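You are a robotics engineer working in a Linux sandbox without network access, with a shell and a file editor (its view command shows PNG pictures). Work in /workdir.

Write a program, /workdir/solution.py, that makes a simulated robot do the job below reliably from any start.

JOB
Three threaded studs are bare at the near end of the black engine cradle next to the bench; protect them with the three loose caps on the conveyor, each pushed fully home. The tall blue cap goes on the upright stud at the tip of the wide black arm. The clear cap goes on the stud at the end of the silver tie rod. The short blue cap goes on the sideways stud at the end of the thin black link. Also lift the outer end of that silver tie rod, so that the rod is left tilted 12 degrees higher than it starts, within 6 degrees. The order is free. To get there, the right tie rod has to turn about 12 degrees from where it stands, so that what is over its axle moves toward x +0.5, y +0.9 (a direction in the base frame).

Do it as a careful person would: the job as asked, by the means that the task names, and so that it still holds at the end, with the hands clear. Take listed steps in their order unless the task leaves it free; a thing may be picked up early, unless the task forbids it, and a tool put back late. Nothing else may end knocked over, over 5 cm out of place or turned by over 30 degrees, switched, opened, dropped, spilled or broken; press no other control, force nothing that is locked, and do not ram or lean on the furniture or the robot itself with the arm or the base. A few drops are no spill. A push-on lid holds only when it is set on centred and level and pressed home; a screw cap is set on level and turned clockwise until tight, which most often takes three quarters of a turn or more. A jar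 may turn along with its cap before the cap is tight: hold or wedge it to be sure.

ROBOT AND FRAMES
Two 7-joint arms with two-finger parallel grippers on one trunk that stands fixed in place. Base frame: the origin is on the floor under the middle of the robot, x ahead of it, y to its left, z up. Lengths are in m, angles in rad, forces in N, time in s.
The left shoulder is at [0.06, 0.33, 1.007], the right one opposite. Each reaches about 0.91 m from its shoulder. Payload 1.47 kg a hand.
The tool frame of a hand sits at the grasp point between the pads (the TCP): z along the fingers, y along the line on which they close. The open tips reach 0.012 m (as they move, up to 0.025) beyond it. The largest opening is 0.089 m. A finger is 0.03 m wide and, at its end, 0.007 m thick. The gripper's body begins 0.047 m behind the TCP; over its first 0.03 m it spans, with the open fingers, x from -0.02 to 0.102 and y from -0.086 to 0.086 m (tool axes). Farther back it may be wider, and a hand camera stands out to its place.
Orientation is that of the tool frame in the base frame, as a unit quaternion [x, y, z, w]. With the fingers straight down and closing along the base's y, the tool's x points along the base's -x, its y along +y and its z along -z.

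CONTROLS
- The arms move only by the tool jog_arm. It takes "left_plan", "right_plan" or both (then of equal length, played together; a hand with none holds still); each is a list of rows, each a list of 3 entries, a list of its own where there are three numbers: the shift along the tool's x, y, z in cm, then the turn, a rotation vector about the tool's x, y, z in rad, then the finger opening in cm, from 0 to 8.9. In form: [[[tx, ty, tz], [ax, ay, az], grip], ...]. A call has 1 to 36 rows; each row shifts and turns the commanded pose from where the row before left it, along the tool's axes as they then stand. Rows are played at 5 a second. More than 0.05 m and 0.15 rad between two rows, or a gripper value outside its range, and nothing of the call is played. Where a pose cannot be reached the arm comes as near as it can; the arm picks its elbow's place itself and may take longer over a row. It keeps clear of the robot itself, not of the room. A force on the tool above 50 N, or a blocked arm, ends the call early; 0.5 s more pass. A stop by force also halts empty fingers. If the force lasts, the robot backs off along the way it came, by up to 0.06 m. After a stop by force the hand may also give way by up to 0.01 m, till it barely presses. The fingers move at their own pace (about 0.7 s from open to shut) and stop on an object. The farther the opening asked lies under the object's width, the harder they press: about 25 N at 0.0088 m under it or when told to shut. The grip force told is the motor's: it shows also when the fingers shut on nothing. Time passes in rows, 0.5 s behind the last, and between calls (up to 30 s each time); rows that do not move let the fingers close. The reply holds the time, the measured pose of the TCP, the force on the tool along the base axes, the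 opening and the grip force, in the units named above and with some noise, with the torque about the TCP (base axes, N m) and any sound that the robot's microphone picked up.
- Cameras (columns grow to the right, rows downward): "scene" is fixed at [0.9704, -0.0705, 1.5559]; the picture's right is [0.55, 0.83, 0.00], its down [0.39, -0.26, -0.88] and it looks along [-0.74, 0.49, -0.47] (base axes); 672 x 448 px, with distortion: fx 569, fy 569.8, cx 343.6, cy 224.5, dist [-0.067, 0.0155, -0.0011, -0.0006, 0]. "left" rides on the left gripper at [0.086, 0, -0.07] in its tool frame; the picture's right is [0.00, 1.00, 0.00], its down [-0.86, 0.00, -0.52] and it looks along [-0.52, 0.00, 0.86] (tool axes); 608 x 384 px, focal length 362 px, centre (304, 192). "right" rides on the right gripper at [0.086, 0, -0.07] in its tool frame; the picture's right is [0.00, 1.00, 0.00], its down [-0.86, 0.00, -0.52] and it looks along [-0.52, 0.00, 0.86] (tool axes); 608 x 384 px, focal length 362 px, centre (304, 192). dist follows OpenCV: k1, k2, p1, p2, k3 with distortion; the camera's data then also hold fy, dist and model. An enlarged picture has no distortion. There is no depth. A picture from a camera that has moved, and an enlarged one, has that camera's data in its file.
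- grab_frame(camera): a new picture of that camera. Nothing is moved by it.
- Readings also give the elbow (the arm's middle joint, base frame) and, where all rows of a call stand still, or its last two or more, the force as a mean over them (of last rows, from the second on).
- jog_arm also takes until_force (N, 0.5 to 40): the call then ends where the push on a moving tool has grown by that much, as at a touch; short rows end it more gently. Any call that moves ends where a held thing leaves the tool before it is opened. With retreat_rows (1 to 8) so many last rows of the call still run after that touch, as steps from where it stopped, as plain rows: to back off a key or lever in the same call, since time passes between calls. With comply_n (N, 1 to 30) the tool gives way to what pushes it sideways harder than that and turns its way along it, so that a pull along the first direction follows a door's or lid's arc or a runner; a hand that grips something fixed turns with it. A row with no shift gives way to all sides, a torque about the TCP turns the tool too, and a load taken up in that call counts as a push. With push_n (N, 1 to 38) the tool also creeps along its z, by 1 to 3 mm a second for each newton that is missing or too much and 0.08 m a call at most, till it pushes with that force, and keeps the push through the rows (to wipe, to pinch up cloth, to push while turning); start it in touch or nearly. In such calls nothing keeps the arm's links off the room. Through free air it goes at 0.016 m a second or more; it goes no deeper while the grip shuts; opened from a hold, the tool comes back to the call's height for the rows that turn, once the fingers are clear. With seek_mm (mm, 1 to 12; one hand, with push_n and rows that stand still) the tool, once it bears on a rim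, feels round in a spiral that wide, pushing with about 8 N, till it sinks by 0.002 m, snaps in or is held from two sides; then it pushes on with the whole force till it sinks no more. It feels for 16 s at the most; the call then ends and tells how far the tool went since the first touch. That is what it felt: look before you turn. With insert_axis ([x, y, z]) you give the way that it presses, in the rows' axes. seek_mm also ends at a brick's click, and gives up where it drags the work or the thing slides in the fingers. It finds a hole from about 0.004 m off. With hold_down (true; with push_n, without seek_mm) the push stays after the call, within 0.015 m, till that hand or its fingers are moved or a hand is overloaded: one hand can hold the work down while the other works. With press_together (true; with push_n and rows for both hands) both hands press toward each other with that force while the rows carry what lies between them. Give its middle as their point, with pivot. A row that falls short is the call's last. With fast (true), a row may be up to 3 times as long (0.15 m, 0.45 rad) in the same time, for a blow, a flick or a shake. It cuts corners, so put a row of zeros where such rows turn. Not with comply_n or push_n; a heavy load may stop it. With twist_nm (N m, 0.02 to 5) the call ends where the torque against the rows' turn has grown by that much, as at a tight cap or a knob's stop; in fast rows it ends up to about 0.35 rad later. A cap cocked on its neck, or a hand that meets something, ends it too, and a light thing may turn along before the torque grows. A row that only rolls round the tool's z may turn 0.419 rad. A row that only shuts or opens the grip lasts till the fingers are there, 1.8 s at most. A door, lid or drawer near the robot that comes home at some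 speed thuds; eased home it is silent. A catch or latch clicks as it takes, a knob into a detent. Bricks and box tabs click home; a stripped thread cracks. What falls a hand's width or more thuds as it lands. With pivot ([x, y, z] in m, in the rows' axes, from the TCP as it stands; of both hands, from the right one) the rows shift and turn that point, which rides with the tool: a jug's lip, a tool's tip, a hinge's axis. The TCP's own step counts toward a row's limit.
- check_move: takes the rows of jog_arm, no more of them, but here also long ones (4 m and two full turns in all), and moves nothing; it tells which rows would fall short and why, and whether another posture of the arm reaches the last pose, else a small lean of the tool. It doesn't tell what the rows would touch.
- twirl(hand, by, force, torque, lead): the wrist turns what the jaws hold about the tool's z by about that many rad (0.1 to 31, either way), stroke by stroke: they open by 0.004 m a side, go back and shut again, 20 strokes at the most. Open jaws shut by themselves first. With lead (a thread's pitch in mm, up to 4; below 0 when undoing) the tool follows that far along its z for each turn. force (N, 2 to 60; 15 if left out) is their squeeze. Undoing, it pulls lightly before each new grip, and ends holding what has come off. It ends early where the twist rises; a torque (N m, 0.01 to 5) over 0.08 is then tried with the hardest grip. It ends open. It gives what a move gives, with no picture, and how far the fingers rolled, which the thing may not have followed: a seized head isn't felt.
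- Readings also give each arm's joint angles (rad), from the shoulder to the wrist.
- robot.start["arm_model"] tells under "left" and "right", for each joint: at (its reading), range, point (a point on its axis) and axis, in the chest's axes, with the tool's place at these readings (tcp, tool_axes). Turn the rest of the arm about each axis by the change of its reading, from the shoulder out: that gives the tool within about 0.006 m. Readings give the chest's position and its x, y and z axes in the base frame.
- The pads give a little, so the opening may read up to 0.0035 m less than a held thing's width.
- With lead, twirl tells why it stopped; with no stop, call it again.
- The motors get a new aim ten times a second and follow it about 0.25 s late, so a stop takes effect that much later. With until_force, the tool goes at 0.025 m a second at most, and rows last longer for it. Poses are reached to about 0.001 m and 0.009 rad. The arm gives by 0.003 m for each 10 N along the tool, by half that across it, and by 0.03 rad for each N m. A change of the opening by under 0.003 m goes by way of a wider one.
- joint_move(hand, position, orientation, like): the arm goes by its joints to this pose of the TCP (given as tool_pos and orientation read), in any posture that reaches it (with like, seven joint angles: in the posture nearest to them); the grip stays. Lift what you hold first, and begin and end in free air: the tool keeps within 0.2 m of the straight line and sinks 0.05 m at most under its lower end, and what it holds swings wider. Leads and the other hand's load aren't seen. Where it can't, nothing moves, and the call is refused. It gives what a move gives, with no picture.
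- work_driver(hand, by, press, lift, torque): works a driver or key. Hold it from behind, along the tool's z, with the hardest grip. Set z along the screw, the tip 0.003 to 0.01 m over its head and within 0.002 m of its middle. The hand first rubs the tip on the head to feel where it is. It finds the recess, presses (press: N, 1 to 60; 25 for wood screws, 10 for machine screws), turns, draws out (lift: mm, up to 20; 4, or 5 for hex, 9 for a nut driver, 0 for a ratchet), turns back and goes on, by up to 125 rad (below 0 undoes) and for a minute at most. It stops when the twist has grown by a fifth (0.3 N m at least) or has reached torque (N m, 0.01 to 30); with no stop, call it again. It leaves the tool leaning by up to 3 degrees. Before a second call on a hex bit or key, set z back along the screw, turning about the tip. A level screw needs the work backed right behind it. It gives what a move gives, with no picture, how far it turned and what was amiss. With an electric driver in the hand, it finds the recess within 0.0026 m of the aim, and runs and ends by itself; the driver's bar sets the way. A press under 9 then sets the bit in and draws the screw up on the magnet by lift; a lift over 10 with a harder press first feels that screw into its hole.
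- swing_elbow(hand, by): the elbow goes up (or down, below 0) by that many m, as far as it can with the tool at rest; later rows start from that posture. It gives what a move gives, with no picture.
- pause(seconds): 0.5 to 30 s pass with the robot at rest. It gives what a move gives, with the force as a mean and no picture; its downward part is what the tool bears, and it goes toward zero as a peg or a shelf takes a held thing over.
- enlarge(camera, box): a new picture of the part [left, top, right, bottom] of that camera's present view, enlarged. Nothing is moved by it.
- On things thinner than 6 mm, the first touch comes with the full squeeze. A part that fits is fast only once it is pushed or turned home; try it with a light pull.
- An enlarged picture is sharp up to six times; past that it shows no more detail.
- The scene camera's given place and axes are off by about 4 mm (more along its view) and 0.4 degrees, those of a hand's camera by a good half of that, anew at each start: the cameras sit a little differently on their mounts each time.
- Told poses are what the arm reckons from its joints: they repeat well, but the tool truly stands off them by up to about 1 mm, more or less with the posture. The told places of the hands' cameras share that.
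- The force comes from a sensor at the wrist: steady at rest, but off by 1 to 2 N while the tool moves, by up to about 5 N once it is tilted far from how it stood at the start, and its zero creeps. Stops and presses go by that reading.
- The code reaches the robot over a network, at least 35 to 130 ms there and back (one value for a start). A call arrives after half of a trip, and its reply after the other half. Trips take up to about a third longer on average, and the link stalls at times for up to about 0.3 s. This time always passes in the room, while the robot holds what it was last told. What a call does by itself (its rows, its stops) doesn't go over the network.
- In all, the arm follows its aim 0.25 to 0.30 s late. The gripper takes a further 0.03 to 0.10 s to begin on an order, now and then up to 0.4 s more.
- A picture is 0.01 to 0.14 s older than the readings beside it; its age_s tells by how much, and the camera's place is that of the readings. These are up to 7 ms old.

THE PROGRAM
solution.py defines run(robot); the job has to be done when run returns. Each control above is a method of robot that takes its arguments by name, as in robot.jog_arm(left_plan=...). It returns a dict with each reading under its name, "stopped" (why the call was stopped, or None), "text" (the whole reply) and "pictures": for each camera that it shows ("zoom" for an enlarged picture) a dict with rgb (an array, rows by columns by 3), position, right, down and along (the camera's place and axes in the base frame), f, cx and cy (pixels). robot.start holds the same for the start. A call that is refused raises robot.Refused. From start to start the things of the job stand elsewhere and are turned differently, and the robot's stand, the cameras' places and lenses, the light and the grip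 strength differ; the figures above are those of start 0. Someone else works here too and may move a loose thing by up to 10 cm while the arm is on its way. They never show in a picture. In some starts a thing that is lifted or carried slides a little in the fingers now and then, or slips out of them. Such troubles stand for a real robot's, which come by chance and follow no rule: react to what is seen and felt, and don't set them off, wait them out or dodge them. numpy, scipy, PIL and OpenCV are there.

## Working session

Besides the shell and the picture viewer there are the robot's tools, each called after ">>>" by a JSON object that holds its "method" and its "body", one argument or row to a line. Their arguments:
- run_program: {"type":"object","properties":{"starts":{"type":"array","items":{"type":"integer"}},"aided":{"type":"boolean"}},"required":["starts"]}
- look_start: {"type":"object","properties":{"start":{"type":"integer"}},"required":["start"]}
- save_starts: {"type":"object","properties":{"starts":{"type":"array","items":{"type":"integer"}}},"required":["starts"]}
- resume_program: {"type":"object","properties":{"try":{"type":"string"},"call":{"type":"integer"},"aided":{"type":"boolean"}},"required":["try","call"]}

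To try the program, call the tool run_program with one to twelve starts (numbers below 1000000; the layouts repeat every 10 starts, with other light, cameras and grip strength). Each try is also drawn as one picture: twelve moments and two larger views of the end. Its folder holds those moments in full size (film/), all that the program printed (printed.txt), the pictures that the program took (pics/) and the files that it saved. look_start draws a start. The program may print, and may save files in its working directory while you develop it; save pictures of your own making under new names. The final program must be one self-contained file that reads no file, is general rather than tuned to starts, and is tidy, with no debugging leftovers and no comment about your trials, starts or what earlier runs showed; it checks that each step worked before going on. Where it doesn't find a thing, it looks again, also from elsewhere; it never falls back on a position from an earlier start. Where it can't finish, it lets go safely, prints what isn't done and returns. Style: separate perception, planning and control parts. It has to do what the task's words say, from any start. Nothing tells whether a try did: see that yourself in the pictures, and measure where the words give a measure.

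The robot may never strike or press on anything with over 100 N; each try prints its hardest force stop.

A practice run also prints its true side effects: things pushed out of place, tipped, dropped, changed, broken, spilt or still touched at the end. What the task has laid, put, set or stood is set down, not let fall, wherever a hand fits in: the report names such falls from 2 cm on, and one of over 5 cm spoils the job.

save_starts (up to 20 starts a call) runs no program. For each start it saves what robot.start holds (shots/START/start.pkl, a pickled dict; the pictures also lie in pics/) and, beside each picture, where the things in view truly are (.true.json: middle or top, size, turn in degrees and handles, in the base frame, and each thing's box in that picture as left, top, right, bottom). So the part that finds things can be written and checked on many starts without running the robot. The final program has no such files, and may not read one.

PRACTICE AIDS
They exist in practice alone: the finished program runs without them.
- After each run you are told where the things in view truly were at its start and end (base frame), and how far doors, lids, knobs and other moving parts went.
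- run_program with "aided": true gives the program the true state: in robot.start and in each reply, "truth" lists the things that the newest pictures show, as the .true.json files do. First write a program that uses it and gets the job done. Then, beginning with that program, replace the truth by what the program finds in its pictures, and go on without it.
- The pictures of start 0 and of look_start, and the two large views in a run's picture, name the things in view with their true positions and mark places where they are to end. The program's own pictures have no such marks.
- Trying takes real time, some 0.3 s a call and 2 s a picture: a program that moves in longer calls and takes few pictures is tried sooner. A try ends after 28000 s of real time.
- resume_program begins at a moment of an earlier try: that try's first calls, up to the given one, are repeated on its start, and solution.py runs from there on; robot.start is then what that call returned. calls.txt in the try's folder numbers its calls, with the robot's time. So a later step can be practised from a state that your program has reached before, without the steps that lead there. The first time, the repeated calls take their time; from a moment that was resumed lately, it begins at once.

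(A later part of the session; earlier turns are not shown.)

```bash
cd /workdir; cat dev/p2.py dev/p3.py
```

```text
# ======================================================================================
# Perception: pictures, edges and fits
# ======================================================================================

EDGE_LEVEL = 0.035      # the step in tone, per pixel, at which an edge counts half
EDGE_BINS = 12
BLUE = 0.15             # the excess of blue over red that parts the blue caps from the clear one
OUTLINE_SPACING = 1.5 * MM
CLUTTER = 0.8           # how much edges of other directions count against an edge
MOUNT_SPREAD = np.r_[[2.5 * MM] * 3, [np.radians(0.15)] * 3]
VIEW_SPREAD = 0.4 * MM  # how far the arm's reckoning of one view may be off


def blue_votes(rgb):
    """For each pixel 1 if it is bluer than the room's greys, -1 if it isn't, and 0 for glare."""
    blueness = (rgb[..., 2] - rgb[..., 0]) / (rgb[..., 2] + rgb[..., 0] + 0.01)
    brightness = rgb.min(2)
    low, high = np.percentile(brightness, [45, 90])
    grey = np.median(blueness[(brightness >= low) & (brightness <= high)])
    votes = np.clip((blueness - grey - BLUE) / 0.04, -1, 1)
    return np.where((rgb[..., 2] > 0.92) & (votes < 0), 0, votes)


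class View:
    """One picture, with the place that the robot told for its camera and what blocks its sight."""

    def __init__(self, picture, masks=()):
        self.masks = list(masks)
        axes = np.column_stack([picture["right"], picture["down"], picture["along"]])
        self.told = Pose(np.array(picture["position"], float), Rotation.from_matrix(axes).as_matrix())
        self.focal = picture["f"]
        self.centre = np.array([picture["cx"], picture["cy"]]) - 0.5
        rgb = cv2.GaussianBlur(np.asarray(picture["rgb"], np.float32) / 255, (0, 0), 1.0)
        self.size = np.array(rgb.shape[1::-1])
        self.tone = np.log(rgb + 0.12)
        self.blue = blue_votes(rgb)

    def project(self, camera, points):
        """Pixels and depths of points, for the camera at the given pose."""
        local = (points - camera.p) @ camera.R
        depth = np.maximum(local[..., 2], 0.01)
        return self.centre + self.focal * local[..., :2] / depth[..., None], depth

    def normals(self, camera, points, tangents):
        """The picture's directions across the edges at these points."""
        along = unit(self.project(camera, points + MM * tangents)[0] - self.project(camera, points)[0])
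        return np.stack([-along[..., 1], along[..., 0]], -1)

    def contains(self, pixels, border=3):
        return ((pixels >= border) & (pixels <= self.size - 1 - border)).all(-1)

    def edge_profiles(self, pixels, normals, reach):
        """Edge strength (0 to 1) along each normal, from -reach to reach pixels."""
        offsets, strip = np.arange(-reach - 1, reach + 2), np.arange(-3, 4)
        along = np.stack([normals[:, 1], -normals[:, 0]], -1)
        samples = (pixels[:, None, None] + offsets[:, None, None] * normals[:, None, None]
                   + strip[:, None] * along[:, None, None]).astype(np.float32)
        tones = cv2.remap(self.tone, samples.reshape(len(pixels), -1, 2), None, cv2.INTER_LINEAR,
                          borderMode=cv2.BORDER_REPLICATE).reshape(*samples.shape[:3], 3).mean(2)
        step = np.sqrt(((tones[:, 2:] - tones[:, :-2]) ** 2).mean(-1)) / 2
        return step / (step + EDGE_LEVEL)

    def edge_map(self, tolerance):
        """For each direction of edge, how clearly one stands out within so many pixels."""
        gx, gy = (cv2.Sobel(self.tone, cv2.CV_32F, dx, 1 - dx, scale=1 / 8) for dx in (1, 0))
        xx, yy, xy = (cv2.GaussianBlur(product.mean(2), (0, 0), 0.8) for product in (gx * gx, gy * gy, gx * gy))
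        step, doubled = np.sqrt(xx + yy), np.arctan2(2 * xy, xx - yy)
        disc = cv2.getStructuringElement(cv2.MORPH_ELLIPSE, (2 * max(1, round(tolerance)) + 1,) * 2)
        maps = []
        for k in range(EDGE_BINS):
            aligned = np.clip(np.cos(doubled - 2 * np.pi * k / EDGE_BINS), 0, 1) ** 2
            maps.append(cv2.dilate(aligned * step / (step + EDGE_LEVEL / 2), disc))
        maps = np.array([cv2.GaussianBlur(m, (0, 0), tolerance / 2) for m in maps], np.float32)
        maps -= CLUTTER * maps.mean(0)
        maps[:, [0, -1]] = maps[:, :, [0, -1]] = 0
        return maps


@dataclass
class Edges:
    """The edges that one view shows for an outline."""
    points: np.ndarray      # on the model
    ways: np.ndarray        # unit directions across the edge and the line of sight
    misses: np.ndarray      # how far along those the picture's edge lies
    strengths: np.ndarray
    support: float          # the share of the outline that the picture confirms
    length: float           # of the outline, where lines that run together count once


def match_edges(view, camera, points, tangents, slack, slide=0.0):
    """Find the picture's edge within slack of each outline point.

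    With slide, the whole outline is first shifted in the picture, by up to that much,
    to where it meets the most edges. Returns None if the outline is not in view.
    """
    pixels, depth = view.project(camera, points)
    seen = view.contains(pixels)
    if seen.sum() < 12:
        return None
    points, tangents, pixels, depth = points[seen], tangents[seen], pixels[seen], depth[seen]
    normals = view.normals(camera, points, tangents)
    scale = view.focal / depth.mean()
    slack, slide = max(slack * scale, 1.5), slide * scale
    reach = int(np.ceil(slide + 2 * slack)) + 1
    strength = view.edge_profiles(pixels, normals, reach)
    offsets, rows = np.arange(-reach, reach + 1), np.arange(len(points))
    peaks = strength * (strength >= cv2.dilate(strength, np.ones((1, 3), np.uint8)))
    peaks[:, [0, -1]] = 0

    expected = np.zeros(len(points))
    if slide >= 1:
        blurred = cv2.GaussianBlur(peaks, (0, 0), sigmaX=slack / 2, sigmaY=0.01)
        shifts = np.mgrid[-slide:slide:31j, -slide:slide:31j].reshape(2, -1).T
        shifts = shifts[np.linalg.norm(shifts, axis=1) <= slide]
        scores = blurred[rows, np.rint(shifts @ normals.T).astype(int) + reach].sum(1)
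        expected = normals @ shifts[np.argmax(scores)]

    rating = peaks * np.exp(-((offsets - expected[:, None]) / slack) ** 2)
    best = np.clip(np.argmax(rating, 1), 1, 2 * reach - 1)
    low, top, high = (strength[rows, best + k] for k in (-1, 0, 1))
    found = offsets[best] + np.clip((high - low) / (2 * np.maximum(2 * top - low - high, 1e-6)), -0.5, 0.5)
    top = np.where(np.abs(found - expected) < 1.5 * slack, top, 0.0)
    ways = np.column_stack([normals, -(normals * (pixels - view.centre)).sum(1) / view.focal])
    length = np.linalg.norm(ways, axis=1)
    confirmed = np.clip(top / 0.4, 0, 1) * np.exp(-(found / max(0.8 * MM * scale, 1.2)) ** 2)
    shares = 1 / np.exp(-cdist(pixels, pixels, "sqeuclidean") / (OUTLINE_SPACING * scale) ** 2).sum(1)
    return Edges(points, (ways / length[:, None]) @ camera.R.T, found * depth / view.focal / length, top,
                 np.average(confirmed, weights=shares), shares.sum() * OUTLINE_SPACING * np.sqrt(np.pi))


@dataclass
class Body:
    """Solids that move as one in a fit, with the views that show them.

    shift and turn tell how far from the given place they may plausibly be, along and
    about the columns of axes; the turn is about pivot.
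    """
    solids: list
    views: list
    shift: object = 10 * MM
    turn: object = np.radians(3)
    pivot: np.ndarray = None
    axes: np.ndarray = field(default_factory=lambda: np.eye(3))
    motion: Pose = field(default_factory=Pose)
    edges: list = field(default_factory=list)

    def __post_init__(self):
        if self.pivot is None:
            self.pivot = self.solids[0].centre

    @property
    def fitted(self):
        return self.solids[0].moved(self.motion)

    @property
    def support(self):
        return float(np.mean([edges.support for edges in self.edges])) if self.edges else 0.0

    @property
    def evidence(self):
        """The length of outline that the pictures confirm, less a part of what they don't."""
        return sum(edges.length * (edges.support - 0.3) for edges in self.edges)

    def outline(self, view, eye):
        return joint_outline([s.moved(self.motion) for s in self.solids], eye, OUTLINE_SPACING, view.masks)


def joint_outline(solids, eye, spacing, masks=()):
    """The outline of several solids, less what they and the masks hide of each other."""
    points, tangents = [], []
    for solid in solids:
        p, t = solid.outline(eye, spacing)
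        for other in [*solids, *masks]:
            if other is not solid:
                keep = ~other.hides(p, eye)
                p, t = p[keep], t[keep]
        points.append(p)
        tangents.append(t)
    return np.vstack(points), np.vstack(tangents)


class Camera:
    """The hand's camera. mount is how it truly sits off the place that the robot tells."""

    def __init__(self):
        self.mount = Pose()

    def pose(self, view):
        return view.told @ self.mount

    def support(self, solid, view):
        """The share of the solid's outline that the view confirms, with nothing fitted."""
        camera = self.pose(view)
        edges = match_edges(view, camera, *joint_outline([solid], camera.p, OUTLINE_SPACING, view.masks), 0.8 * MM)
        return edges.support if edges else 0.0

    def blue_area(self, solid, view):
        """The solid angle of the solid's silhouette that is blue in the view, less the one that is not."""
        camera, reach = self.pose(view), solid.shape.length
        plane = Pose(solid.centre, frame(solid.centre - camera.p, camera.R[:, 0]))
        points = plane.apply(grid([-0.7 * reach, -0.7 * reach, 0], [0.7 * reach, 0.7 * reach, 0], OUTLINE_SPACING))
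        points = points[solid.hides(points + unit(points - camera.p) * reach, camera.p)]
        for mask in view.masks:
            points = points[~mask.hides(points, camera.p)]
        pixels = view.project(camera, points)[0]
        columns, rows = np.rint(pixels[view.contains(pixels)]).astype(int).T
        return view.blue[rows, columns].sum() * (OUTLINE_SPACING / np.linalg.norm(solid.centre - camera.p)) ** 2

    def scan(self, solids, views, turns, shifts, tolerance, count):
        """The best few motions of the solids, out of each turn followed by each shift."""
        middle = np.mean([solid.centre for solid in solids], 0)
        cells = np.unique((shifts - shifts.min(0)) // 0.18, axis=0, return_inverse=True)[1].ravel()
        scores = np.zeros((len(turns), len(shifts)))
        for view in views:
            camera = self.pose(view)
            distance = np.linalg.norm(middle + shifts.mean(0) - camera.p)
            maps = view.edge_map(tolerance * view.focal / distance)
            for (i, turn), cell in itertools.product(enumerate(turns), range(cells.max() + 1)):
                chosen = shifts[cells == cell]
                placed = [solid.moved(turn.shifted(chosen.mean(0))) for solid in solids]
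                points, tangents = joint_outline(placed, camera.p, 2 * tolerance)
                normals = view.normals(camera, points, tangents)
                bins = np.rint(np.arctan2(normals[:, 1], normals[:, 0]) / np.pi * EDGE_BINS).astype(int) % EDGE_BINS
                local = ((points - chosen.mean(0) - camera.p) @ camera.R).astype(np.float32)
                steps = (chosen @ camera.R).astype(np.float32).T.copy()
                total = np.zeros(len(chosen), np.float32)
                for point, k in zip(local, bins):
                    x, y, depth = steps + point[:, None]
                    scale = np.float32(view.focal) / np.maximum(depth, 0.01)
                    u, v = (np.clip(c * scale + np.float32(centre + 0.5), 0, size - 1).astype(np.int32)
                            for c, centre, size in zip((x, y), view.centre, view.size))
                    total += maps[k, v, u]
                scores[i, cells == cell] += total / len(points)
        best = []
        for _ in range(count):
            i, j = np.unravel_index(np.argmax(scores), scores.shape)
            if np.isfinite(scores[i, j]):
                best.append(turns[i].shifted(shifts[j]))
            scores[:, np.linalg.norm(shifts - shifts[j], axis=1) < 4 * tolerance] = -np.inf
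        return best

    def fit(self, bodies, slide=6 * MM, calibrate=False):
        """Move the bodies (and, with calibrate, the mount) till outlines and edges agree."""
        views = list(dict.fromkeys(v for body in bodies for v in body.views))
        spreads = [MOUNT_SPREAD if calibrate else np.full(6, 1e-9)]
        spreads += [np.r_[np.broadcast_to(b.shift, 3), np.broadcast_to(b.turn, 3)] + 1e-9 for b in bodies]
        spreads += [np.full(6, VIEW_SPREAD if len(views) > 1 else 1e-9) * [1, 1, 1, 2, 2, 2] for _ in views]
        spread = np.concatenate(spreads)
        state = np.zeros((len(spreads), 6))
        mount = self.mount

        def small_pose(row):
            return Pose(row[:3], rotation(row[3:]))

        for slack, slide_now in [(2 * MM, slide), (1.5 * MM, slide / 2), (1.2 * MM, 0), (MM, 0), (0.8 * MM, 0),
                                 (0.8 * MM, 0)]:
            blocks, misses, weights = [], [], []
            for i, body in enumerate(bodies):
                body.edges = []
                for view in body.views:
                    k = 1 + len(bodies) + views.index(view)
                    camera = self.pose(view) @ small_pose(state[k])
                    edges = match_edges(view, camera, *body.outline(view, camera.p), slack, slide_now)
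                    if edges is None:
                        continue
                    body.edges.append(edges)
                    block = np.zeros((len(edges.points), *state.shape))
                    lever = np.cross(edges.points - body.motion.apply(body.pivot), edges.ways)
                    block[:, 1 + i] = np.hstack([edges.ways @ body.axes, lever @ body.axes])
                    lever = np.cross(edges.points - camera.p, edges.ways)
                    block[:, 0] = block[:, k] = -np.hstack([edges.ways @ camera.R, lever @ camera.R])
                    blocks.append(block.reshape(len(block), -1))
                    misses.append(edges.misses)
                    weights.append(edges.strengths ** 2 / (0.6 * MM) ** 2)
            if not blocks:
                break
            jacobian, miss, weight = np.vstack(blocks) * spread, np.concatenate(misses), np.concatenate(weights)
            step, trust = np.zeros(len(spread)), np.ones(len(miss))
            for _ in range(6):
                weighted = jacobian.T * (weight * trust)
                step = np.linalg.solve(weighted @ jacobian + np.eye(len(spread)),
                                       weighted @ miss - state.ravel() / spread)
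                trust = 1 / (1 + ((miss - jacobian @ step) / (slack / 2)) ** 2) ** 2
            state += (step * spread).reshape(state.shape)
            self.mount = mount @ small_pose(state[0])
            for body, row in zip(bodies, state[1:]):
                body.motion = Pose.turn(body.pivot, body.axes @ row[3:]).shifted(body.axes @ row[:3])
        return bodies


# ======================================================================================
# Perception: the cradle and the caps
# ======================================================================================

SEEN_FAR = 0.42     # the support at which a fit to far views is worth a closer look
SEEN = 0.5          # the support at which a fit to near views is trusted
BLUE_WORTH = 5.0    # the length of outline that a unit solid angle of blue counts for


class Cradle:
    """The cradle's near end, as it has been seen."""

    def __init__(self, pose):
        self.pose = pose
        self.studs = {name: stud.moved(pose) for name, stud in STUDS.items()}
        self.rod = ROD.moved(pose)
        self.hinge, self.hinge_axis = pose.apply(ROD_HINGE), pose.R @ ROD_HINGE_AXIS
        self.rod_start = self.studs["rod"].origin

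    @property
    def heading(self):
        return rotvec(self.pose.R)[2]

    @property
    def rod_lift(self):
        """The angle by which the rod's outer end stands higher than it did at the start."""
        return self.hinge_angle(self.rod_start, self.studs["rod"].origin)

    def hinge_angle(self, before, after):
        """The turn about the rod's hinge from one point to another."""
        before, after = (across(point - self.hinge, self.hinge_axis) for point in (before, after))
        return np.arctan2(np.cross(before, after) @ self.hinge_axis, before @ after)

    def rod_turn(self, angle):
        return Pose.turn(self.hinge, self.hinge_axis * angle)

    def move_rod(self, motion):
        self.rod = self.rod.moved(motion)
        self.studs["rod"] = self.studs["rod"].moved(motion)

    def seated(self, cap):
        """The cap as it lies when it is home."""
        stud = self.studs[cap.stud]
        return Solid(cap.shape, stud.origin, stud.axis)


def locate_cradle(camera, views, around):
    """The cradle, roughly, from far views of the room round a point; None if it isn't there."""
    parts = [*STUDS.values(), ROD, LINK]
    middle = np.mean([p.centre for p in parts], 0)
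    turns = [Pose.turn(middle, UP * angle) for angle in np.radians(np.arange(-24, 25, 3))]
    extent = np.array([0.16, 0.16, 0.08])
    found = []
    for pose in camera.scan(parts, views, turns, grid(around - extent, around + extent, 8 * MM) - middle, 4 * MM, 4):
        body = Body([p.moved(pose) for p in parts], views, turn=[0, 0, 0.05], pivot=pose.apply(middle))
        camera.fit([body])
        found.append((body.support, body.motion @ pose))
    support, pose = max(found, key=lambda pair: pair[0])
    return Cradle(pose) if support > SEEN_FAR - 0.07 else None


def calibrate_on_studs(camera, rough, views):
    """Fit the studs and the camera's mount to near views of each stud; gives the studs, or None.

    One view that takes a wrong edge would drag all the rest along, so views are left out
    in turn, and the fit is kept that agrees best with all of them.
    """
    sightings = [(name, view) for name in views for view in views[name]]
    trials = []
    for count in range(3):
        for left_out in itertools.combinations([view for _, view in sightings], count):
            camera.mount = Pose()
            bodies = [Body([rough[name]], [view for view in views[name] if view not in left_out]) for name in views]
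            camera.fit(bodies, slide=12 * MM, calibrate=True)
            studs = {name: body.fitted for name, body in zip(views, bodies)}
            if min(body.support for body in bodies) > SEEN:
                trials.append(([camera.support(studs[name], view) for name, view in sightings], studs, camera.mount))
        supports, studs, camera.mount = max(trials, key=lambda trial: sum(trial[0]), default=([0], None, Pose()))
        if count and min(supports) > SEEN + 0.1:
            break
    return studs


def measure_cradle(camera, rough, views):
    """The cradle, from near views of each stud; None if in doubt."""
    if min(map(len, views.values())) < 2 or (studs := calibrate_on_studs(camera, rough.studs, views)) is None:
        return None
    model, seen = STUDS["link"].origin, studs["link"].origin - studs["arm"].origin
    heading = np.arctan2(np.cross(model, seen)[2], model[:2] @ seen[:2])
    cradle = Cradle(Pose(studs["arm"].origin, rotation(UP * heading)))
    if np.linalg.norm(cradle.studs["link"].origin - studs["link"].origin) > 5 * MM:
        return None
    cradle.studs["rod"] = studs["rod"]
    cradle.rod = cradle.rod.moved(cradle.rod_turn(cradle.rod_lift))
    cradle.studs, cradle.rod_start = studs, studs["rod"].origin
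    return cradle


def measure_rod(camera, cradle, views, cap=None):
    """Update the tie rod's place from near views; tells whether it was seen. cap is the one on its stud."""
    solids = [cradle.studs["rod"], cradle.rod] + ([cradle.seated(cap)] if cap else [])
    found = []
    for turn in (cradle.rod_turn(angle) for angle in np.radians([0, -2, 2, -4, 4, -6, -8, -10])):
        body = Body([solid.moved(turn) for solid in solids], views, shift=MM, turn=[0.004, 0.004, 0.03],
                    pivot=cradle.hinge, axes=frame(cradle.hinge_axis, UP))
        camera.fit([body])
        found.append((body.support, body.motion @ turn))
        if body.support > SEEN + 0.15:
            break
    support, motion = max(found, key=lambda pair: pair[0])
    if support > SEEN:
        cradle.move_rod(motion)
    return support > SEEN


def best_cap_fit(camera, cap, bodies, least):
    """Fit each body; the best of those that have the cap's colour and support enough, if any."""
    matches = []
    for body in bodies:
        camera.fit([body])
        blue = sum(camera.blue_area(body.fitted, view) for view in body.views)
        if body.support > least and (blue > 0) == cap.blue:
            matches.append((body.evidence + BLUE_WORTH * max(blue, 0.0), body.fitted))
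    return max(matches, key=lambda pair: pair[0])[1] if matches else None


def locate_standing_cap(camera, cap, views, low, high):
    """The cap, standing on its mouth between two corners, upright or aslant; None if it isn't seen."""
    def best_fit(guesses, turn, least):
        return best_cap_fit(camera, cap, [Body([guess], views, turn=turn) for guess in guesses], least)

    solid = Solid(cap.shape, np.zeros(3), UP)
    places = camera.scan([solid], views, [Pose()], grid(low, high, 5 * MM), 3 * MM, 10)
    upright = best_fit(map(solid.moved, places), 0.0, SEEN_FAR - 0.07)
    if upright is None:
        return None
    leans = [Pose.turn(upright.centre, direction(azimuth) * 0.15) for azimuth in np.arange(8) * np.pi / 4]
    found = best_fit([upright, *map(upright.moved, leans)], np.radians(4), SEEN_FAR + 0.05)
    return upright if found and angle_between(found.axis, UP) < np.radians(4) else found


def locate_standing_caps(camera, caps, views, low, high):
    """The places of those of the caps that are seen. Of two at one place, the better match counts."""
    found = [(cap, solid) for cap in caps if (solid := locate_standing_cap(camera, cap, views, low, high))]
    found.sort(key=lambda pair: -sum(camera.support(pair[1], view) for view in views))
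    kept = {}
    for cap, solid in found:
        if all(np.linalg.norm(across(solid.centre - other.centre, UP)) > 0.025 for other in kept.values()):
            kept[cap] = solid
    return kept


def confirm_cap(camera, cap, solid, view):
    """The cap, from one near view of the place where it was last seen; None if it isn't there."""
    nudges = camera.scan([solid], [view], [Pose()], grid([-0.016, -0.016, 0], [0.016, 0.016, 0], 2 * MM), 1.5 * MM, 2)
    bodies = [Body([solid.moved(nudge)], [view], shift=[5 * MM, 5 * MM, 1.5 * MM], turn=0) for nudge in nudges]
    return best_cap_fit(camera, cap, bodies, SEEN)


def measure_held_cap(camera, cap, hold, held, tool, view):
    """How the cap lies in the fingers, in the tool's frame; None if it isn't seen.

    hold is how it was gripped, and held how it lay last.
    Seen end on, a tilted cap looks much like a farther one, so the best of a wide search
    is tried again at other tilts, and at the distance at which the cap was gripped.
    """
    def tilts(solid, degrees):
        return [Pose.turn(solid.tip, tool.R[:, 1] * angle) for angle in np.radians(degrees)]

    def best_fit(guesses):
        bodies = [Body([guess], [view], shift=[3 * MM, 0.5 * MM, 3 * MM], turn=np.radians([1.5, 4, 1.5]),
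                       pivot=guess.tip, axes=tool.R) for guess in guesses]
        return best_cap_fit(camera, cap, bodies, SEEN - 0.1)

    last, gripped = held.moved(tool), hold.moved(tool)
    slides = grid([-0.012, 0, -0.012], [0.012, 0, 0.014], 2 * MM) @ tool.R.T
    motions = camera.scan([last], [view], tilts(last, range(-36, 37, 3)), slides, 1.2 * MM, 4)
    rough = best_fit([last, *map(last.moved, motions)])
    if rough is None:
        return None
    sight = unit(rough.tip - camera.pose(view).p)
    nearer = rough.shifted(sight * ((gripped.tip - rough.tip) @ sight))
    fine = best_fit([rough, *map(nearer.moved, tilts(nearer, range(-15, 16, 5)))])
    return (fine or rough).moved(tool.inverse())


def locate_cap_on_stud(camera, cap, cradle, views):
    """The cap, anywhere along its stud, straight or askew; None if it isn't seen there."""
    home = cradle.seated(cap)
    axes = frame(home.axis, [1.0, 0.0, 0.0])
    slides = np.outer(np.arange(0, 46, 1.5) * MM, home.axis)
    askew = [Pose.turn(home.at(0.7 * cap.shape.length), axes @ direction(azimuth) * angle)
             for azimuth in np.arange(12) * np.pi / 6 for angle in np.radians([7, 14, 21])]
    motions = [Pose(), *camera.scan([home], views, [Pose()], slides, 1.5 * MM, 2),
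               *camera.scan([home], views, askew, slides[6:], 2 * MM, 3)]
    bodies = [Body([home.moved(motion)], views, shift=[2 * MM, 2 * MM, 5 * MM], turn=np.radians(2), axes=axes)
              for motion in motions]
    return best_cap_fit(camera, cap, bodies, SEEN)
```

```bash
cd /workdir; cat dev/p4.py dev/p5.py
```

```text
# ======================================================================================
# Planning
# ======================================================================================

STAND_OFF = 12 * MM     # between a cap's mouth and its stud's tip, where the two are lined up
ARM_ROOM = 0.03         # the gap that is sought between the forearm and an obstacle
LEAST_ARM_ROOM = 0.01   # the gap that will do where there is no more


class Setback(Exception):
    """A step could not be done, or did not come out as planned."""


class Kinematics:
    """The left arm's joints, from the robot's own model of them."""

    def __init__(self, start):
        model = start["arm_model"]["left"]
        chest = Pose(np.array(start["chest position"]), np.array(start["chest axes"]).T)
        self.readings, self.limits = np.array(model["at"]), np.array(model["range"])
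        self.points, self.axes = chest.apply(np.array(model["point"])), unit(model["axis"]) @ chest.R.T
        self.tool = chest @ Pose(np.array(model["tcp"]), rotation(rotvec(np.array(model["tool_axes"]).T)))
        self.shoulder = self.points[1]
        self.obstacles = []

    def forward(self, joints):
        """The tool's pose, a point on each joint's axis, and the Jacobian (turns scaled by 0.3 m)."""
        chain, points, axes = Pose(), [], []
        for point, axis, angle in zip(self.points, self.axes, joints - self.readings):
            points.append(chain.apply(point))
            axes.append(chain.R @ axis)
            chain = chain @ Pose.turn(point, axis * angle)
        tool, points, axes = chain @ self.tool, np.array(points), np.array(axes)
        return tool, points, np.vstack([np.cross(axes, tool.p - points).T, 0.3 * axes.T])

    def solve(self, pose, joints):
        """Joint angles that reach the pose, found from the given ones; None if there are none."""
        for _ in range(40):
            tool, _, jacobian = self.forward(joints)
            error = np.r_[pose.p - tool.p, 0.3 * rotvec(pose.R @ tool.R.T)]
            if np.linalg.norm(error) < 0.2 * MM:
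                return joints
            step = jacobian.T @ np.linalg.solve(jacobian @ jacobian.T + 1e-4 * np.eye(6), error)
            step *= min(1.0, 0.4 / np.abs(step).max())
            joints = np.clip(joints + step, self.limits[:, 0] + 0.1, self.limits[:, 1] - 0.1)
        return None

    def room(self, joints):
        """The gap between the forearm and the nearest obstacle."""
        _, points, jacobian = self.forward(joints)
        shares = np.linspace(0, 1, 20)
        forearm = (points[3] + np.outer(shares, points[5] - points[3])
                   + np.outer(np.interp(shares, FOREARM_SHARES, FOREARM_OFFSETS), unit(jacobian[3:, 3])))
        return min((block.distance(forearm).min() for block in self.obstacles), default=np.inf) - FOREARM_RADIUS

    def room_ahead(self, joints, onward):
        """The least gap in a posture, and as the arm goes on from it through the onward poses."""
        gaps = [self.room(joints)]
        for pose in onward:
            joints = self.solve(pose, joints)
            if joints is None:
                return -np.inf
            gaps.append(self.room(joints))
        return min(gaps)

    def lean_clear(self, joints, onward=()):
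        """The joints with the elbow swung aside, as little as gives the forearm room; None if it gets too little."""
        pose, _, jacobian = self.forward(joints)
        best = (self.room_ahead(joints, onward), joints)
        slack = np.linalg.svd(jacobian)[2][-1]
        ways = [(joints, slack), (joints, -slack)]
        for _ in range(12):
            if best[0] > ARM_ROOM:
                break
            swung = [(self.solve(pose, before + 0.15 * unit(way)), before) for before, way in ways]
            ways = [(after, after - before) for after, before in swung if after is not None]
            best = max([best] + [(self.room_ahead(after, onward), after) for after, _ in ways], key=lambda p: p[0])
        return best[1] if best[0] > LEAST_ARM_ROOM else None

    def posture(self, pose, onward=()):
        """Joint angles that reach the pose with the elbow up and clear and the wrist untwisted, or None."""
        offset = pose.p - self.shoulder
        seed = np.array([-np.arctan2(offset[1], offset[0]), -0.3, 0.0, 1.8, 0.0, 1.7, 0.0])
        seeds = [seed + roll * np.eye(7)[6] for roll in (-2.4, -1.2, 0.0, 1.2, 2.4)]
        seeds.sort(key=lambda s: np.linalg.norm(rotvec(pose.R @ self.forward(s)[0].R.T)))
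        for seed in seeds[:2]:
            joints = self.solve(pose, seed)
            joints = None if joints is None else self.lean_clear(joints, onward)
            if joints is not None and abs(joints[6]) < 2.8 and abs(joints[4]) < 1.8 and joints[3] > 0.55:
                return joints
        return None

    def route(self, start, goal):
        """Postures that lead from start to goal. Where the forearm needs it, the arm turns aside on the way."""
        def room_along(route):
            return min(map(self.room, np.vstack([np.linspace(a, b, 9) for a, b in zip([start, *route], route)])))

        tightest = min(np.linspace(start, goal, 9)[2:-2], key=self.room)
        routes = [[goal]] + [[tightest + turn * np.eye(7)[0], goal] for turn in (0.15, 0.3, 0.45)]
        enough = min(self.room(start), self.room(goal), ARM_ROOM) - 5 * MM
        return max(routes, key=lambda route: min(room_along(route), enough))

    def reaches(self, *poses):
        return all(self.posture(pose) is not None for pose in poses)


def backed(pose, distance):
    """The pose drawn back along the fingers."""
    return pose.shifted(-distance * pose.R[:, 2])


def plan_view(kinematics, target, azimuth, elevation, distance):
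    """A pose from which the camera looks at the target, with the fingers above its line of sight."""
    along = -direction(azimuth, elevation)
    for roll in np.radians([0, 30, -30, 60, -60, 90, -90]):
        down = rotation(along * roll) @ unit(across(UP, along))
        camera = Pose(target - along * distance, np.column_stack([np.cross(down, along), down, along]))
        pose = camera @ CAMERA_IN_TOOL.inverse()
        if kinematics.reaches(pose):
            return pose
    return None


def plan_raised(kinematics, pose, height):
    """The pose lifted to a height, and drawn toward the shoulder as far as reach demands."""
    raised = pose.shifted(UP * max(0.0, height - pose.p[2]))
    inward = unit(across(kinematics.shoulder - pose.p, UP))
    for distance in np.arange(0, 0.2, 0.02):
        if kinematics.reaches(raised.shifted(inward * distance)):
            return raised.shifted(inward * distance)
    raise Setback("the arm does not reach the height for travel")


def tool_pose(held, placed, camera_side):
    """The pose at which a cap, held so, lies as placed, with the camera toward a side of it."""
    return (Pose(placed.origin, frame(placed.axis, camera_side))
            @ Pose(held.origin, frame(held.axis, [1.0, 0.0, 0.0])).inverse())


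def clearance(pose, opening, points):
    """How near the hand comes to any of the points."""
    return min(block.moved(pose).distance(points).min() for block in hand_blocks(opening))


def plan_pick(kinematics, cradle, held, placed, neighbours):
    """A pose that takes or leaves a standing cap, with room for the hand on its way down."""
    obstacles = np.vstack([cradle.pose.apply(grid(*PALLET, 0.015)), *(solid.surface() for solid in neighbours)])
    upright = abs(held.axis[2]) > 0.9
    best_side = cradle.heading + (0.0 if upright else np.pi / 2)
    for swing in np.radians([0, 20, -20, 45, -45, 70, -70, 90, -90, 135, -135, 180]):
        pose = tool_pose(held, placed, direction(best_side + swing))
        descent = [pose.shifted(UP * height) for height in (0.0, 0.025, 0.05, 0.15)]
        if min(clearance(p, PICK_OPENING, obstacles) for p in descent) > 5 * MM and kinematics.reaches(*descent[::3]):
            return pose
    raise Setback("there is no room for the hand at the cap")


def plan_fitting(kinematics, cradle, cap, held):
    """The poses at which the held cap stands just off its stud, and at which it is home."""
    seated, stud = cradle.seated(cap), cradle.studs[cap.stud]
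    for swing in np.radians([0, 20, -20, 40, -40]):
        home = tool_pose(held, seated, rotation(stud.axis * swing) @ cradle.pose.R @ cap.camera_side)
        ready = home.shifted(stud.axis * (stud.shape.length + STAND_OFF))
        if kinematics.reaches(ready, home):
            return ready, home
    raise Setback("the arm does not reach the stud")


def plan_hold(kinematics, cradle, cap):
    """The best of the cap's holds with which the arm reaches its stud."""
    for hold in cap.holds:
        with suppress(Setback):
            plan_fitting(kinematics, cradle, cap, hold)
            return hold
    raise Setback("the arm does not reach the stud")


def plan_rod_grip(cradle, capped):
    """The pose that holds the rod near its outer end, leaning away from the link as far as a cap allows."""
    outward = -unit(across(cradle.rod.axis, UP))
    lean = (0.16 if capped else 0.27) - cradle.rod_lift
    return backed(Pose(cradle.rod.at(42 * MM), frame(-UP - outward * lean, outward)), 14 * MM)


# ======================================================================================
# Control
# ======================================================================================

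ROWS_PER_CALL = 36
TOUCH = 2.5             # N: the growth of force that ends a careful move
STROKE = 18 * MM        # the last way of a cap onto a yielding stud
RIGHT_HAND_PARK = np.array([0.28, -0.15, 1.35])


def read_pose(reply, side):
    return Pose(np.array(reply[side + "_tool_pos"]), Rotation.from_quat(reply[side + "_orientation"]).as_matrix())


def jog_rows(start, poses, opening, step):
    """The rows that lead from start through the poses on straight lines."""
    rows = []
    for pose in poses:
        shift, turn = pose.p - start.p, rotvec(start.R.T @ pose.R)
        count = max(1, int(np.ceil(max(np.linalg.norm(shift) / step, np.linalg.norm(turn) / 0.14))))
        for k in range(count):
            axes = start.R @ rotation(turn * k / count)
            rows.append([(100 * shift @ axes / count).tolist(), (turn / count).tolist(), 100 * opening])
        start = pose
    return rows


def park_right_hand(robot):
    pose = read_pose(robot.start, "right")
    robot.jog_arm(right_plan=jog_rows(pose, [Pose(RIGHT_HAND_PARK, pose.R)], 0.088, 0.04))


class Hand:
    """The left hand: its moves, its camera's pictures and its latest readings."""

    def __init__(self, robot, kinematics):
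        self.robot, self.kinematics = robot, kinematics
        self.grip = WIDE_OPEN
        self.snapped = False    # whether a cap has been heard to snap on, and not to pop off since
        self.note(robot.start)
        self.aim = self.pose    # the commanded pose, from which rows count

    def note(self, reply):
        if "left_tool_pos" in reply:
            self.pose = read_pose(reply, "left")
            self.force = np.array(reply["left_ft_force"])
            self.opening = reply["left_gripper_width"]
            self.joints = np.array(reply["left_joint angles"])
        heard = str(reply.get("heard", ""))
        if "snap" in heard or "pop" in heard:
            self.snapped = heard.rfind("snap") > heard.rfind("pop")
        return reply

    def call(self, control, **arguments):
        try:
            return self.note(getattr(self.robot, control)(**arguments))
        except self.robot.Refused as refusal:
            raise Setback(f"{control} was refused: {refusal}") from refusal

    def play(self, rows, **limits):
        """Play rows; tells whether they were stopped."""
        return any(self.call("jog_arm", left_plan=rows[k:k + ROWS_PER_CALL], **limits)["stopped"]
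                   for k in range(0, len(rows), ROWS_PER_CALL))

    def move(self, *poses, step=0.04, slack=8 * MM):
        """Go through the poses on straight lines, and check that the tool arrives."""
        stopped = self.play(jog_rows(self.aim, poses, self.grip, step))
        self.arrive(poses[-1], stopped, slack)

    def swing(self, pose, onward=()):
        """Go to a pose by the joints, into a posture that suits it and the poses that follow."""
        goal = self.kinematics.posture(pose, onward)
        if goal is None:
            raise Setback("a pose is out of reach")
        for joints in self.kinematics.route(self.joints, goal):
            stop = pose if joints is goal else self.kinematics.forward(joints)[0]
            reply = self.call("joint_move", hand="left", position=stop.p.tolist(), like=joints.tolist(),
                              orientation=Rotation.from_matrix(stop.R).as_quat().tolist())
            self.arrive(stop, reply["stopped"], 8 * MM)

    def arrive(self, pose, stopped, slack):
        if stopped or np.linalg.norm(self.pose.p - pose.p) > slack:
            self.aim = self.pose
            raise Setback("the hand did not get to where it was sent")
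        self.aim = pose

    def settle(self, pose, step=0.02):
        """Go to a pose in free air, and take out what the arm misses it by."""
        self.move(pose, step=step)
        for _ in range(2):
            if np.linalg.norm(self.pose.p - pose.p) > MM:
                self.aim = self.pose
                self.move(pose)

    def feel(self, pose, step=5 * MM, force=TOUCH):
        """Go straight toward a pose, slowly; tells whether a touch ended the move."""
        way = pose.p - self.aim.p
        touched = self.play(jog_rows(self.aim, [pose], self.grip, step), until_force=force)
        self.aim = pose.shifted(unit(way) * ((self.pose.p - pose.p) @ unit(way))) if touched else pose
        return touched

    def resting_force(self):
        self.call("pause", seconds=0.5)
        return self.force

        if opening != self.grip:
            self.grip = opening
            self.play(jog_rows(self.aim, [self.aim], opening, 1.0))

    def look(self, target=None, zoom=1.0):
        """A view from where the hand is: whole, or enlarged round a target."""
        picture = self.call("grab_frame", camera="left")["pictures"]["left"] if target is None else None
        if picture is None:
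            lens = self.robot.start["pictures"]["left"]
            size = np.array(lens["rgb"].shape[1::-1])
            local = (self.pose @ CAMERA_IN_TOOL).inverse().apply(target)
            pixel = np.array([lens["cx"], lens["cy"]]) + lens["f"] * local[:2] / local[2]
            corner = np.clip(pixel - size / zoom / 2, 0, size - size / zoom)
            box = [int(round(edge)) for edge in (*corner, *(corner + size / zoom))]
            picture = self.call("enlarge", camera="left", box=box)["pictures"]["zoom"]
        return View(picture, [block.moved(self.pose) for block in finger_blocks(self.opening)])

    @property
    def holding(self):
        return self.grip == 0 and self.opening > 12 * MM


def reach_carefully(hand, pose):
    """Go the last way to a pose; a real touch on the way is a setback."""
    free = hand.resting_force()
    for _ in range(4):
        if not hand.feel(pose, step=0.01, force=TOUCH + 1):
            return
        if np.linalg.norm(hand.resting_force() - free) > 1.5:
            break
    raise Setback("the hand met something on its way")


def push_home(hand, home, axis, yielding):
    """Slide the held cap down its stud and press it till it snaps on; tells whether it did.

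    Where the cap catches, the sideways force shows which way the stud wants it to go.
    A yielding stud only sinks under a slow press, so its cap goes the last way in one stroke.
    """
    hand.snapped = False
    free = hand.resting_force()
    gap = STROKE if yielding else -4 * MM

    def load():
        force = hand.resting_force() - free
        return force @ axis, across(force, axis)

    for _ in range(10):
        touched = hand.feel(home.shifted(axis * gap))
        push, sideways = load()
        way_left = (hand.pose.p - home.p) @ axis
        if hand.snapped or not hand.holding:
            return hand.snapped
        if not touched or way_left < (STROKE + 4 * MM if yielding else 7 * MM):
            break
        if np.linalg.norm(sideways) > 0.4:
            correction = unit(sideways) * (1.5 if way_left > 15 * MM else 0.7) * MM
            home = home.shifted(correction)
            hand.move(hand.aim.shifted(axis * 3 * MM), hand.aim.shifted(axis * 3 * MM + correction))
        elif push > 1.5:
            return False
    else:
        return False

    if yielding:
        hand.move(home.shifted(-axis * 3.5 * MM), slack=0.02)
        hand.resting_force()
        return hand.snapped
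    for _ in range(12):
        hand.move(hand.aim.shifted((sideways * 0.12 - axis * 1.2) * MM), slack=0.02)
        push, sideways = load()
        if hand.snapped or push > 15 or not hand.holding:
            break
    return hand.snapped


def turn_rod(hand, cradle, angle):
    """Turn the gripped rod about its hinge, making up for what the arm gives; returns the turn made."""
    grip, start = hand.aim, hand.pose.p
    asked = made = 0.0
    for _ in range(5):
        further = np.clip(asked + angle - made, angle - np.radians(6), angle + np.radians(6))
        hand.move(*(cradle.rod_turn(a) @ grip for a in np.linspace(asked, further, 4)[1:]), step=4 * MM, slack=0.03)
        asked, made = further, cradle.hinge_angle(start, hand.pose.p)
        if abs(angle - made) < np.radians(0.4) or np.linalg.norm(hand.force) > 30:
            break
    return made
```

```bash
cd /workdir; cat dev/p6.py
```

```text
# ======================================================================================
# The job
# ======================================================================================

TRIES = 3
ROD_STEP = SimpleNamespace(name="lifting the tie rod")
ROD_LIFT = np.radians(12)
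ROD_MARGIN = np.radians(4)          # the rod is left within this of the asked lift
ROD_SINKING = np.radians(1)         # pressing its cap on lowers the rod by about this much
HOME_GAP = 3 * MM                   # a cap that is seen farther than this from its seat isn't home

# Where the search begins: the middle of the left arm's reach beside it, then the room around.
CRADLE_AREAS = [np.array([0.42 + x, 0.61 + y, 0.99]) for x, y in [(0, 0), (0, -0.15), (0.1, 0), (-0.1, 0.1)]]
# Till the cradle is found, the forearm keeps out of the room beside the base, where its pillar can stand.
BESIDE_BASE = Block(np.array([0.0, 0.5, 0.0]), np.array([0.05, 0.7, 2.5]))
# The conveyor runs out from under the cradle's pallet: corners of the room over it, in the cradle's frame.
CONVEYOR = (np.array([-0.37, -0.50, -0.29]), np.array([-0.12, -0.06, -0.21]))

# Views as azimuth and elevation (degrees, in the cradle's axes where it is known) and distance.
CRADLE_VIEWS = [(-110, 55, 0.48), (50, 75, 0.42)]
CONVEYOR_VIEWS = [[(0, 45, 0.33), (-50, 55, 0.36), (40, 70, 0.36)],
                  [(-20, 60, 0.45), (-80, 65, 0.42), (20, 50, 0.4)]]
STUD_VIEWS = {"arm": [(-120, 35, 0.24), (150, 38, 0.24), (-160, 75, 0.25), (-100, 85, 0.25)],
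              "rod": [(-10, 52, 0.28), (100, 62, 0.28), (160, 45, 0.28)],
              "link": [(-15, 55, 0.27), (-150, 55, 0.25), (-90, 60, 0.25)]}


class Job:
    def __init__(self, robot):
        self.kinematics = Kinematics(robot.start)
        self.hand = Hand(robot, self.kinematics)
        self.camera = Camera()
        self.cradle = None
        self.loose = {}         # cap: where it was last seen standing
        self.fitted = set()     # the caps that have been let go on their studs
        self.handled = set()    # the caps that may be anywhere, because the hand has gone for them
        self.taken_from = {}    # cap: where it stood when it was picked
        self.carried = None     # the cap in the hand
        self.hold = None        # how that is meant to lie in the tool's frame
        self.held = None        # how it does lie there
        self.undone = [TALL, ROD_STEP, CLEAR, SHORT]

    # ---- Getting about and looking ----

    def travel(self, pose):
        """Go to a pose: up, across and down, at a height that clears what lies between."""
        cradle = self.cradle.pose if self.cradle else None
        if cradle is None:
            height = max(area[2] for area in CRADLE_AREAS) + FREE_HEIGHT + 0.05
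        elif max(cradle.inverse().apply(p)[1] for p in (self.hand.aim.p, pose.p)) > PALLET[0][1] - 0.02:
            height = cradle.p[2] + FREE_HEIGHT
        else:
            height = cradle.p[2] - 0.02
        above = plan_raised(self.kinematics, pose, height)
        if self.hand.aim.p[2] < height - 0.005:
            self.hand.move(plan_raised(self.kinematics, self.hand.aim, height))
        self.hand.swing(above, [pose])
        if np.linalg.norm(above.p - pose.p) > 1e-6:
            self.hand.move(pose)

    def views(self, target, stations, zoom=1.0):
        """Views of a target from those of the stations that the arm reaches."""
        self.hand.set_grip(WIDE_OPEN)
        heading = self.cradle.heading if self.cradle else 0.0
        views = []
        for azimuth, elevation, distance in stations:
            pose = plan_view(self.kinematics, target, heading + np.radians(azimuth), np.radians(elevation), distance)
            if pose is None:
                continue
            try:
                self.travel(pose)
                views.append(self.hand.look(target if zoom > 1 else None, zoom))
            except Setback as setback:
                print(f"a view is left out: {setback}")
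        return views

    def stud_views(self, name, zoom, count=None):
        return self.views(self.cradle.studs[name].at(0.025), STUD_VIEWS[name][:count], zoom)

    def find_cradle(self):
        for area in CRADLE_AREAS + CRADLE_AREAS[:1]:
            self.cradle, self.kinematics.obstacles = None, [BESIDE_BASE]
            views = self.views(area, CRADLE_VIEWS)
            self.cradle = locate_cradle(self.camera, views, area) if len(views) > 1 else None
            if self.cradle:
                self.kinematics.obstacles = [PILLAR.moved(self.cradle.pose)]
                self.cradle = measure_cradle(self.camera, self.cradle, {n: self.stud_views(n, 2.3) for n in STUDS})
            if self.cradle:
                return
        raise Setback("the cradle was not found")

    def find_caps(self, wanted):
        """Look over the conveyor for the caps that aren't on their studs, till the wanted one is seen."""
        corners = self.cradle.pose.apply(grid(*CONVEYOR, 0.04))
        middle = self.cradle.pose.apply(np.mean(CONVEYOR, 0) + [0.0, 0.05, 0.035])
        for stations in CONVEYOR_VIEWS:
            self.loose = locate_standing_caps(self.camera, [cap for cap in CAPS if cap not in self.fitted],
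                                              self.views(middle, stations), corners.min(0), corners.max(0))
            if wanted in self.loose:
                return
        raise Setback("it was not found")

    def look_at_rod(self):
        for count in (2, 3):
            if measure_rod(self.camera, self.cradle, self.stud_views("rod", 1.8, count),
                           CLEAR if CLEAR in self.fitted else None):
                return
        raise Setback("the tie rod was not seen")

    def look_at_stud(self, cap):
        """The cap, if it is seen on its stud."""
        for count in (2, 3):
            views = self.stud_views(cap.stud, 1.8, count)
            if cap.stud == "rod" and not measure_rod(self.camera, self.cradle, views, cap):
                measure_rod(self.camera, self.cradle, views)
            solid = locate_cap_on_stud(self.camera, cap, self.cradle, views)
            if solid or cap not in self.fitted:
                return solid
        self.fitted.discard(cap)
        return None

    def look_at_held(self, cap):
        """Update how the cap lies in the fingers."""
        for zoom in (1.25, 1.05):
            if not self.hand.holding:
                raise Setback("it has slipped out of the fingers")
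            view = self.hand.look(self.held.moved(self.hand.pose).centre, zoom)
            held = measure_held_cap(self.camera, cap, self.hold, self.held, self.hand.pose, view)
            if held:
                self.held = held
                return True
        return False

    # ---- The caps ----

    def neighbours(self, cap):
        return [solid for other, solid in self.loose.items() if other is not cap]

    def pick(self, cap):
        """Take a standing cap by its flange, after a last look at it from close above."""
        hand, hold = self.hand, self.hold
        for _ in range(TRIES):
            if cap not in self.loose:
                self.find_caps(cap)
            pose = plan_pick(self.kinematics, self.cradle, hold, self.loose[cap], self.neighbours(cap))
            hand.set_grip(PICK_OPENING)
            self.travel(pose.shifted(UP * 0.06))
            solid = self.loose.pop(cap)
            solid = confirm_cap(self.camera, cap, solid, hand.look(solid.centre, 1.6))
            if solid:
                break
        else:
            raise Setback("it is not where it was seen")
        pose = plan_pick(self.kinematics, self.cradle, hold, solid, self.neighbours(cap))
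        hand.settle(pose.shifted(UP * 0.04))
        self.grasp(cap, solid, pose)
        self.taken_from[cap] = solid
        hand.move(pose.shifted(UP * 0.06), step=0.02)

    def grasp(self, cap, solid, pose):
        hand = self.hand
        reach_carefully(hand, pose)
        hand.set_grip(0.0)
        if abs(hand.opening - 2 * cap.shape.corners[-1, 1]) > 5 * MM:
            raise Setback("the fingers did not close on its flange")
        self.carried, self.held = cap, solid.moved(hand.pose.inverse())

    def put_back(self, cap):
        """Stand the held cap where it was taken from."""
        pose = plan_pick(self.kinematics, self.cradle, self.held, self.taken_from[cap], self.neighbours(cap))
        self.travel(pose.shifted(UP * 0.05))
        self.look_at_held(cap)
        pose = plan_pick(self.kinematics, self.cradle, self.held, self.taken_from[cap], self.neighbours(cap))
        self.hand.settle(pose.shifted(UP * 0.02))
        self.hand.feel(pose.shifted(-UP * 3 * MM), step=3 * MM)
        self.let_go(UP)

    def let_go(self, way=None):
        """Open the fingers and draw them off, along themselves unless a way is given."""
        self.hand.set_grip(PICK_OPENING)
        self.carried = None
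        aim = self.hand.aim
        self.hand.move(backed(aim, 0.05) if way is None else aim.shifted(way * 0.06), step=0.02, slack=0.02)

    def line_up(self, cap):
        """Bring the held cap's mouth just off its stud; gives the pose at which it is home."""
        hand, axis = self.hand, self.cradle.studs[cap.stud].axis
        for _ in range(5):
            before = self.held
            seen = self.look_at_held(cap)
            ready, home = plan_fitting(self.kinematics, self.cradle, cap, self.held)
            if angle_between(self.held.axis, self.hold.axis) > np.radians(25):
                raise Setback("it has turned too far in the fingers")
            if np.linalg.norm(hand.pose.p - ready.p) > 0.05:
                self.travel(ready)
                continue
            hand.settle(ready)
            if seen and np.linalg.norm(across(self.held.origin - before.origin, before.axis)) < 1.5 * MM:
                break
        return home

    def draw_off(self, cap):
        """Draw the held cap back along its stud till it is free."""
        stud = self.cradle.studs[cap.stud]
        way = (stud.at(stud.shape.length + STAND_OFF) - self.hand.aim.apply(self.held.origin)) @ stud.axis
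        self.hand.move(self.hand.aim.shifted(stud.axis * way), step=0.01, slack=0.02)

    def take_off(self, cap, solid):
        """Take a cap off the stud on which it sits without being home."""
        _, home = plan_fitting(self.kinematics, self.cradle, cap, self.hold)
        pose = home.shifted(solid.tip - self.cradle.seated(cap).tip)
        self.hand.set_grip(PICK_OPENING)
        self.travel(backed(pose, 0.05))
        self.grasp(cap, solid, pose)
        self.draw_off(cap)

    def cap_stud(self, cap):
        """Push a cap home on its stud and let go of it."""
        hand, yielding = self.hand, cap.stud == "rod"
        on_stud = self.look_at_stud(cap) if cap in self.handled else None
        self.fitted.discard(cap)
        if yielding and not on_stud and self.cradle.rod_lift < ROD_LIFT - ROD_MARGIN / 2:
            self.lift_rod()
        self.hold = plan_hold(self.kinematics, self.cradle, cap)
        self.handled.add(cap)
        if on_stud:
            self.take_off(cap, on_stud)
        else:
            self.pick(cap)
        for _ in range(1 if yielding else TRIES):
            if push_home(hand, self.line_up(cap), self.cradle.studs[cap.stud].axis, yielding):
                break
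            if not hand.holding:
                raise Setback("it has slipped out of the fingers")
            self.draw_off(cap)
        else:
            raise Setback("it did not snap on")
        self.let_go()
        if not hand.snapped:
            raise Setback("it came loose as the fingers left it")
        self.fitted.add(cap)

    # ---- The tie rod ----

    def lift_rod(self):
        """Turn the rod about its hinge till it stands as high as is asked."""
        hand, cradle = self.hand, self.cradle
        capped = CLEAR in self.fitted
        for _ in range(TRIES):
            self.look_at_rod()
            angle = ROD_LIFT + (0.0 if capped else ROD_SINKING) - cradle.rod_lift
            if abs(angle) < np.radians(1.5):
                return
            grip = plan_rod_grip(cradle, capped)
            hand.snapped = capped
            hand.set_grip(PICK_OPENING)
            self.travel(backed(grip, 0.09))
            hand.settle(backed(grip, 0.04))
            reach_carefully(hand, grip)
            hand.set_grip(0.0)
            if abs(hand.opening - 2 * cradle.rod.shape.width) > 4 * MM:
                raise Setback("the fingers did not close on it")
            cradle.move_rod(cradle.rod_turn(turn_rod(hand, cradle, angle)))
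            self.let_go()
            if not hand.snapped:
                self.fitted.discard(CLEAR)
        raise Setback("it does not stay where it is put")

    # ---- The whole ----

    def recover(self):
        """Empty the hand after a setback: a cap goes back to its place, anything else is let go."""
        cap = self.carried
        if cap and self.hand.holding and cap in self.taken_from:
            self.put_back(cap)
        elif self.hand.grip < WIDE_OPEN:
            self.let_go()
        self.loose = {}

    def attempt(self, step):
        for _ in range(TRIES):
            try:
                return self.lift_rod() if step is ROD_STEP else self.cap_stud(step)
            except Setback as setback:
                print(f"{step.name}: {setback}")
                self.recover()

    def inspect(self):
        """Look at all the work; gives the steps that aren't done."""
        undone = []
        for cap in CAPS:
            solid = self.look_at_stud(cap)
            gap = (solid.origin - self.cradle.studs[cap.stud].origin) @ solid.axis if solid else np.inf
            if gap > HOME_GAP or cap not in self.fitted:
                undone.append(cap)
        if abs(self.cradle.rod_lift - ROD_LIFT) > ROD_MARGIN:
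            undone.append(ROD_STEP)
        return undone

    def work(self):
        self.find_cradle()
        for _ in range(TRIES):
            for step in self.undone:
                self.attempt(step)
            self.undone = self.inspect()
            if not self.undone:
                break

    def withdraw(self):
        """Leave the hand open, well clear of the work."""
        self.recover()
        if self.cradle:
            rest = self.cradle.pose.apply(np.array([-0.2, -0.25, FREE_HEIGHT + 0.03]))
            self.travel(Pose(rest, frame(-UP, [1.0, 0.0, 0.0])))


def run(robot):
    park_right_hand(robot)
    job = Job(robot)
    for stage in (job.work, job.withdraw):
        try:
            stage()
        except Setback as setback:
            print(f"stopped: {setback}")
    if job.undone:
        print("not done:", ", ".join(step.name for step in job.undone))
    else:
        print(f"done: three caps are home, and the tie rod is {np.degrees(job.cradle.rod_lift):.1f} degrees higher")
```

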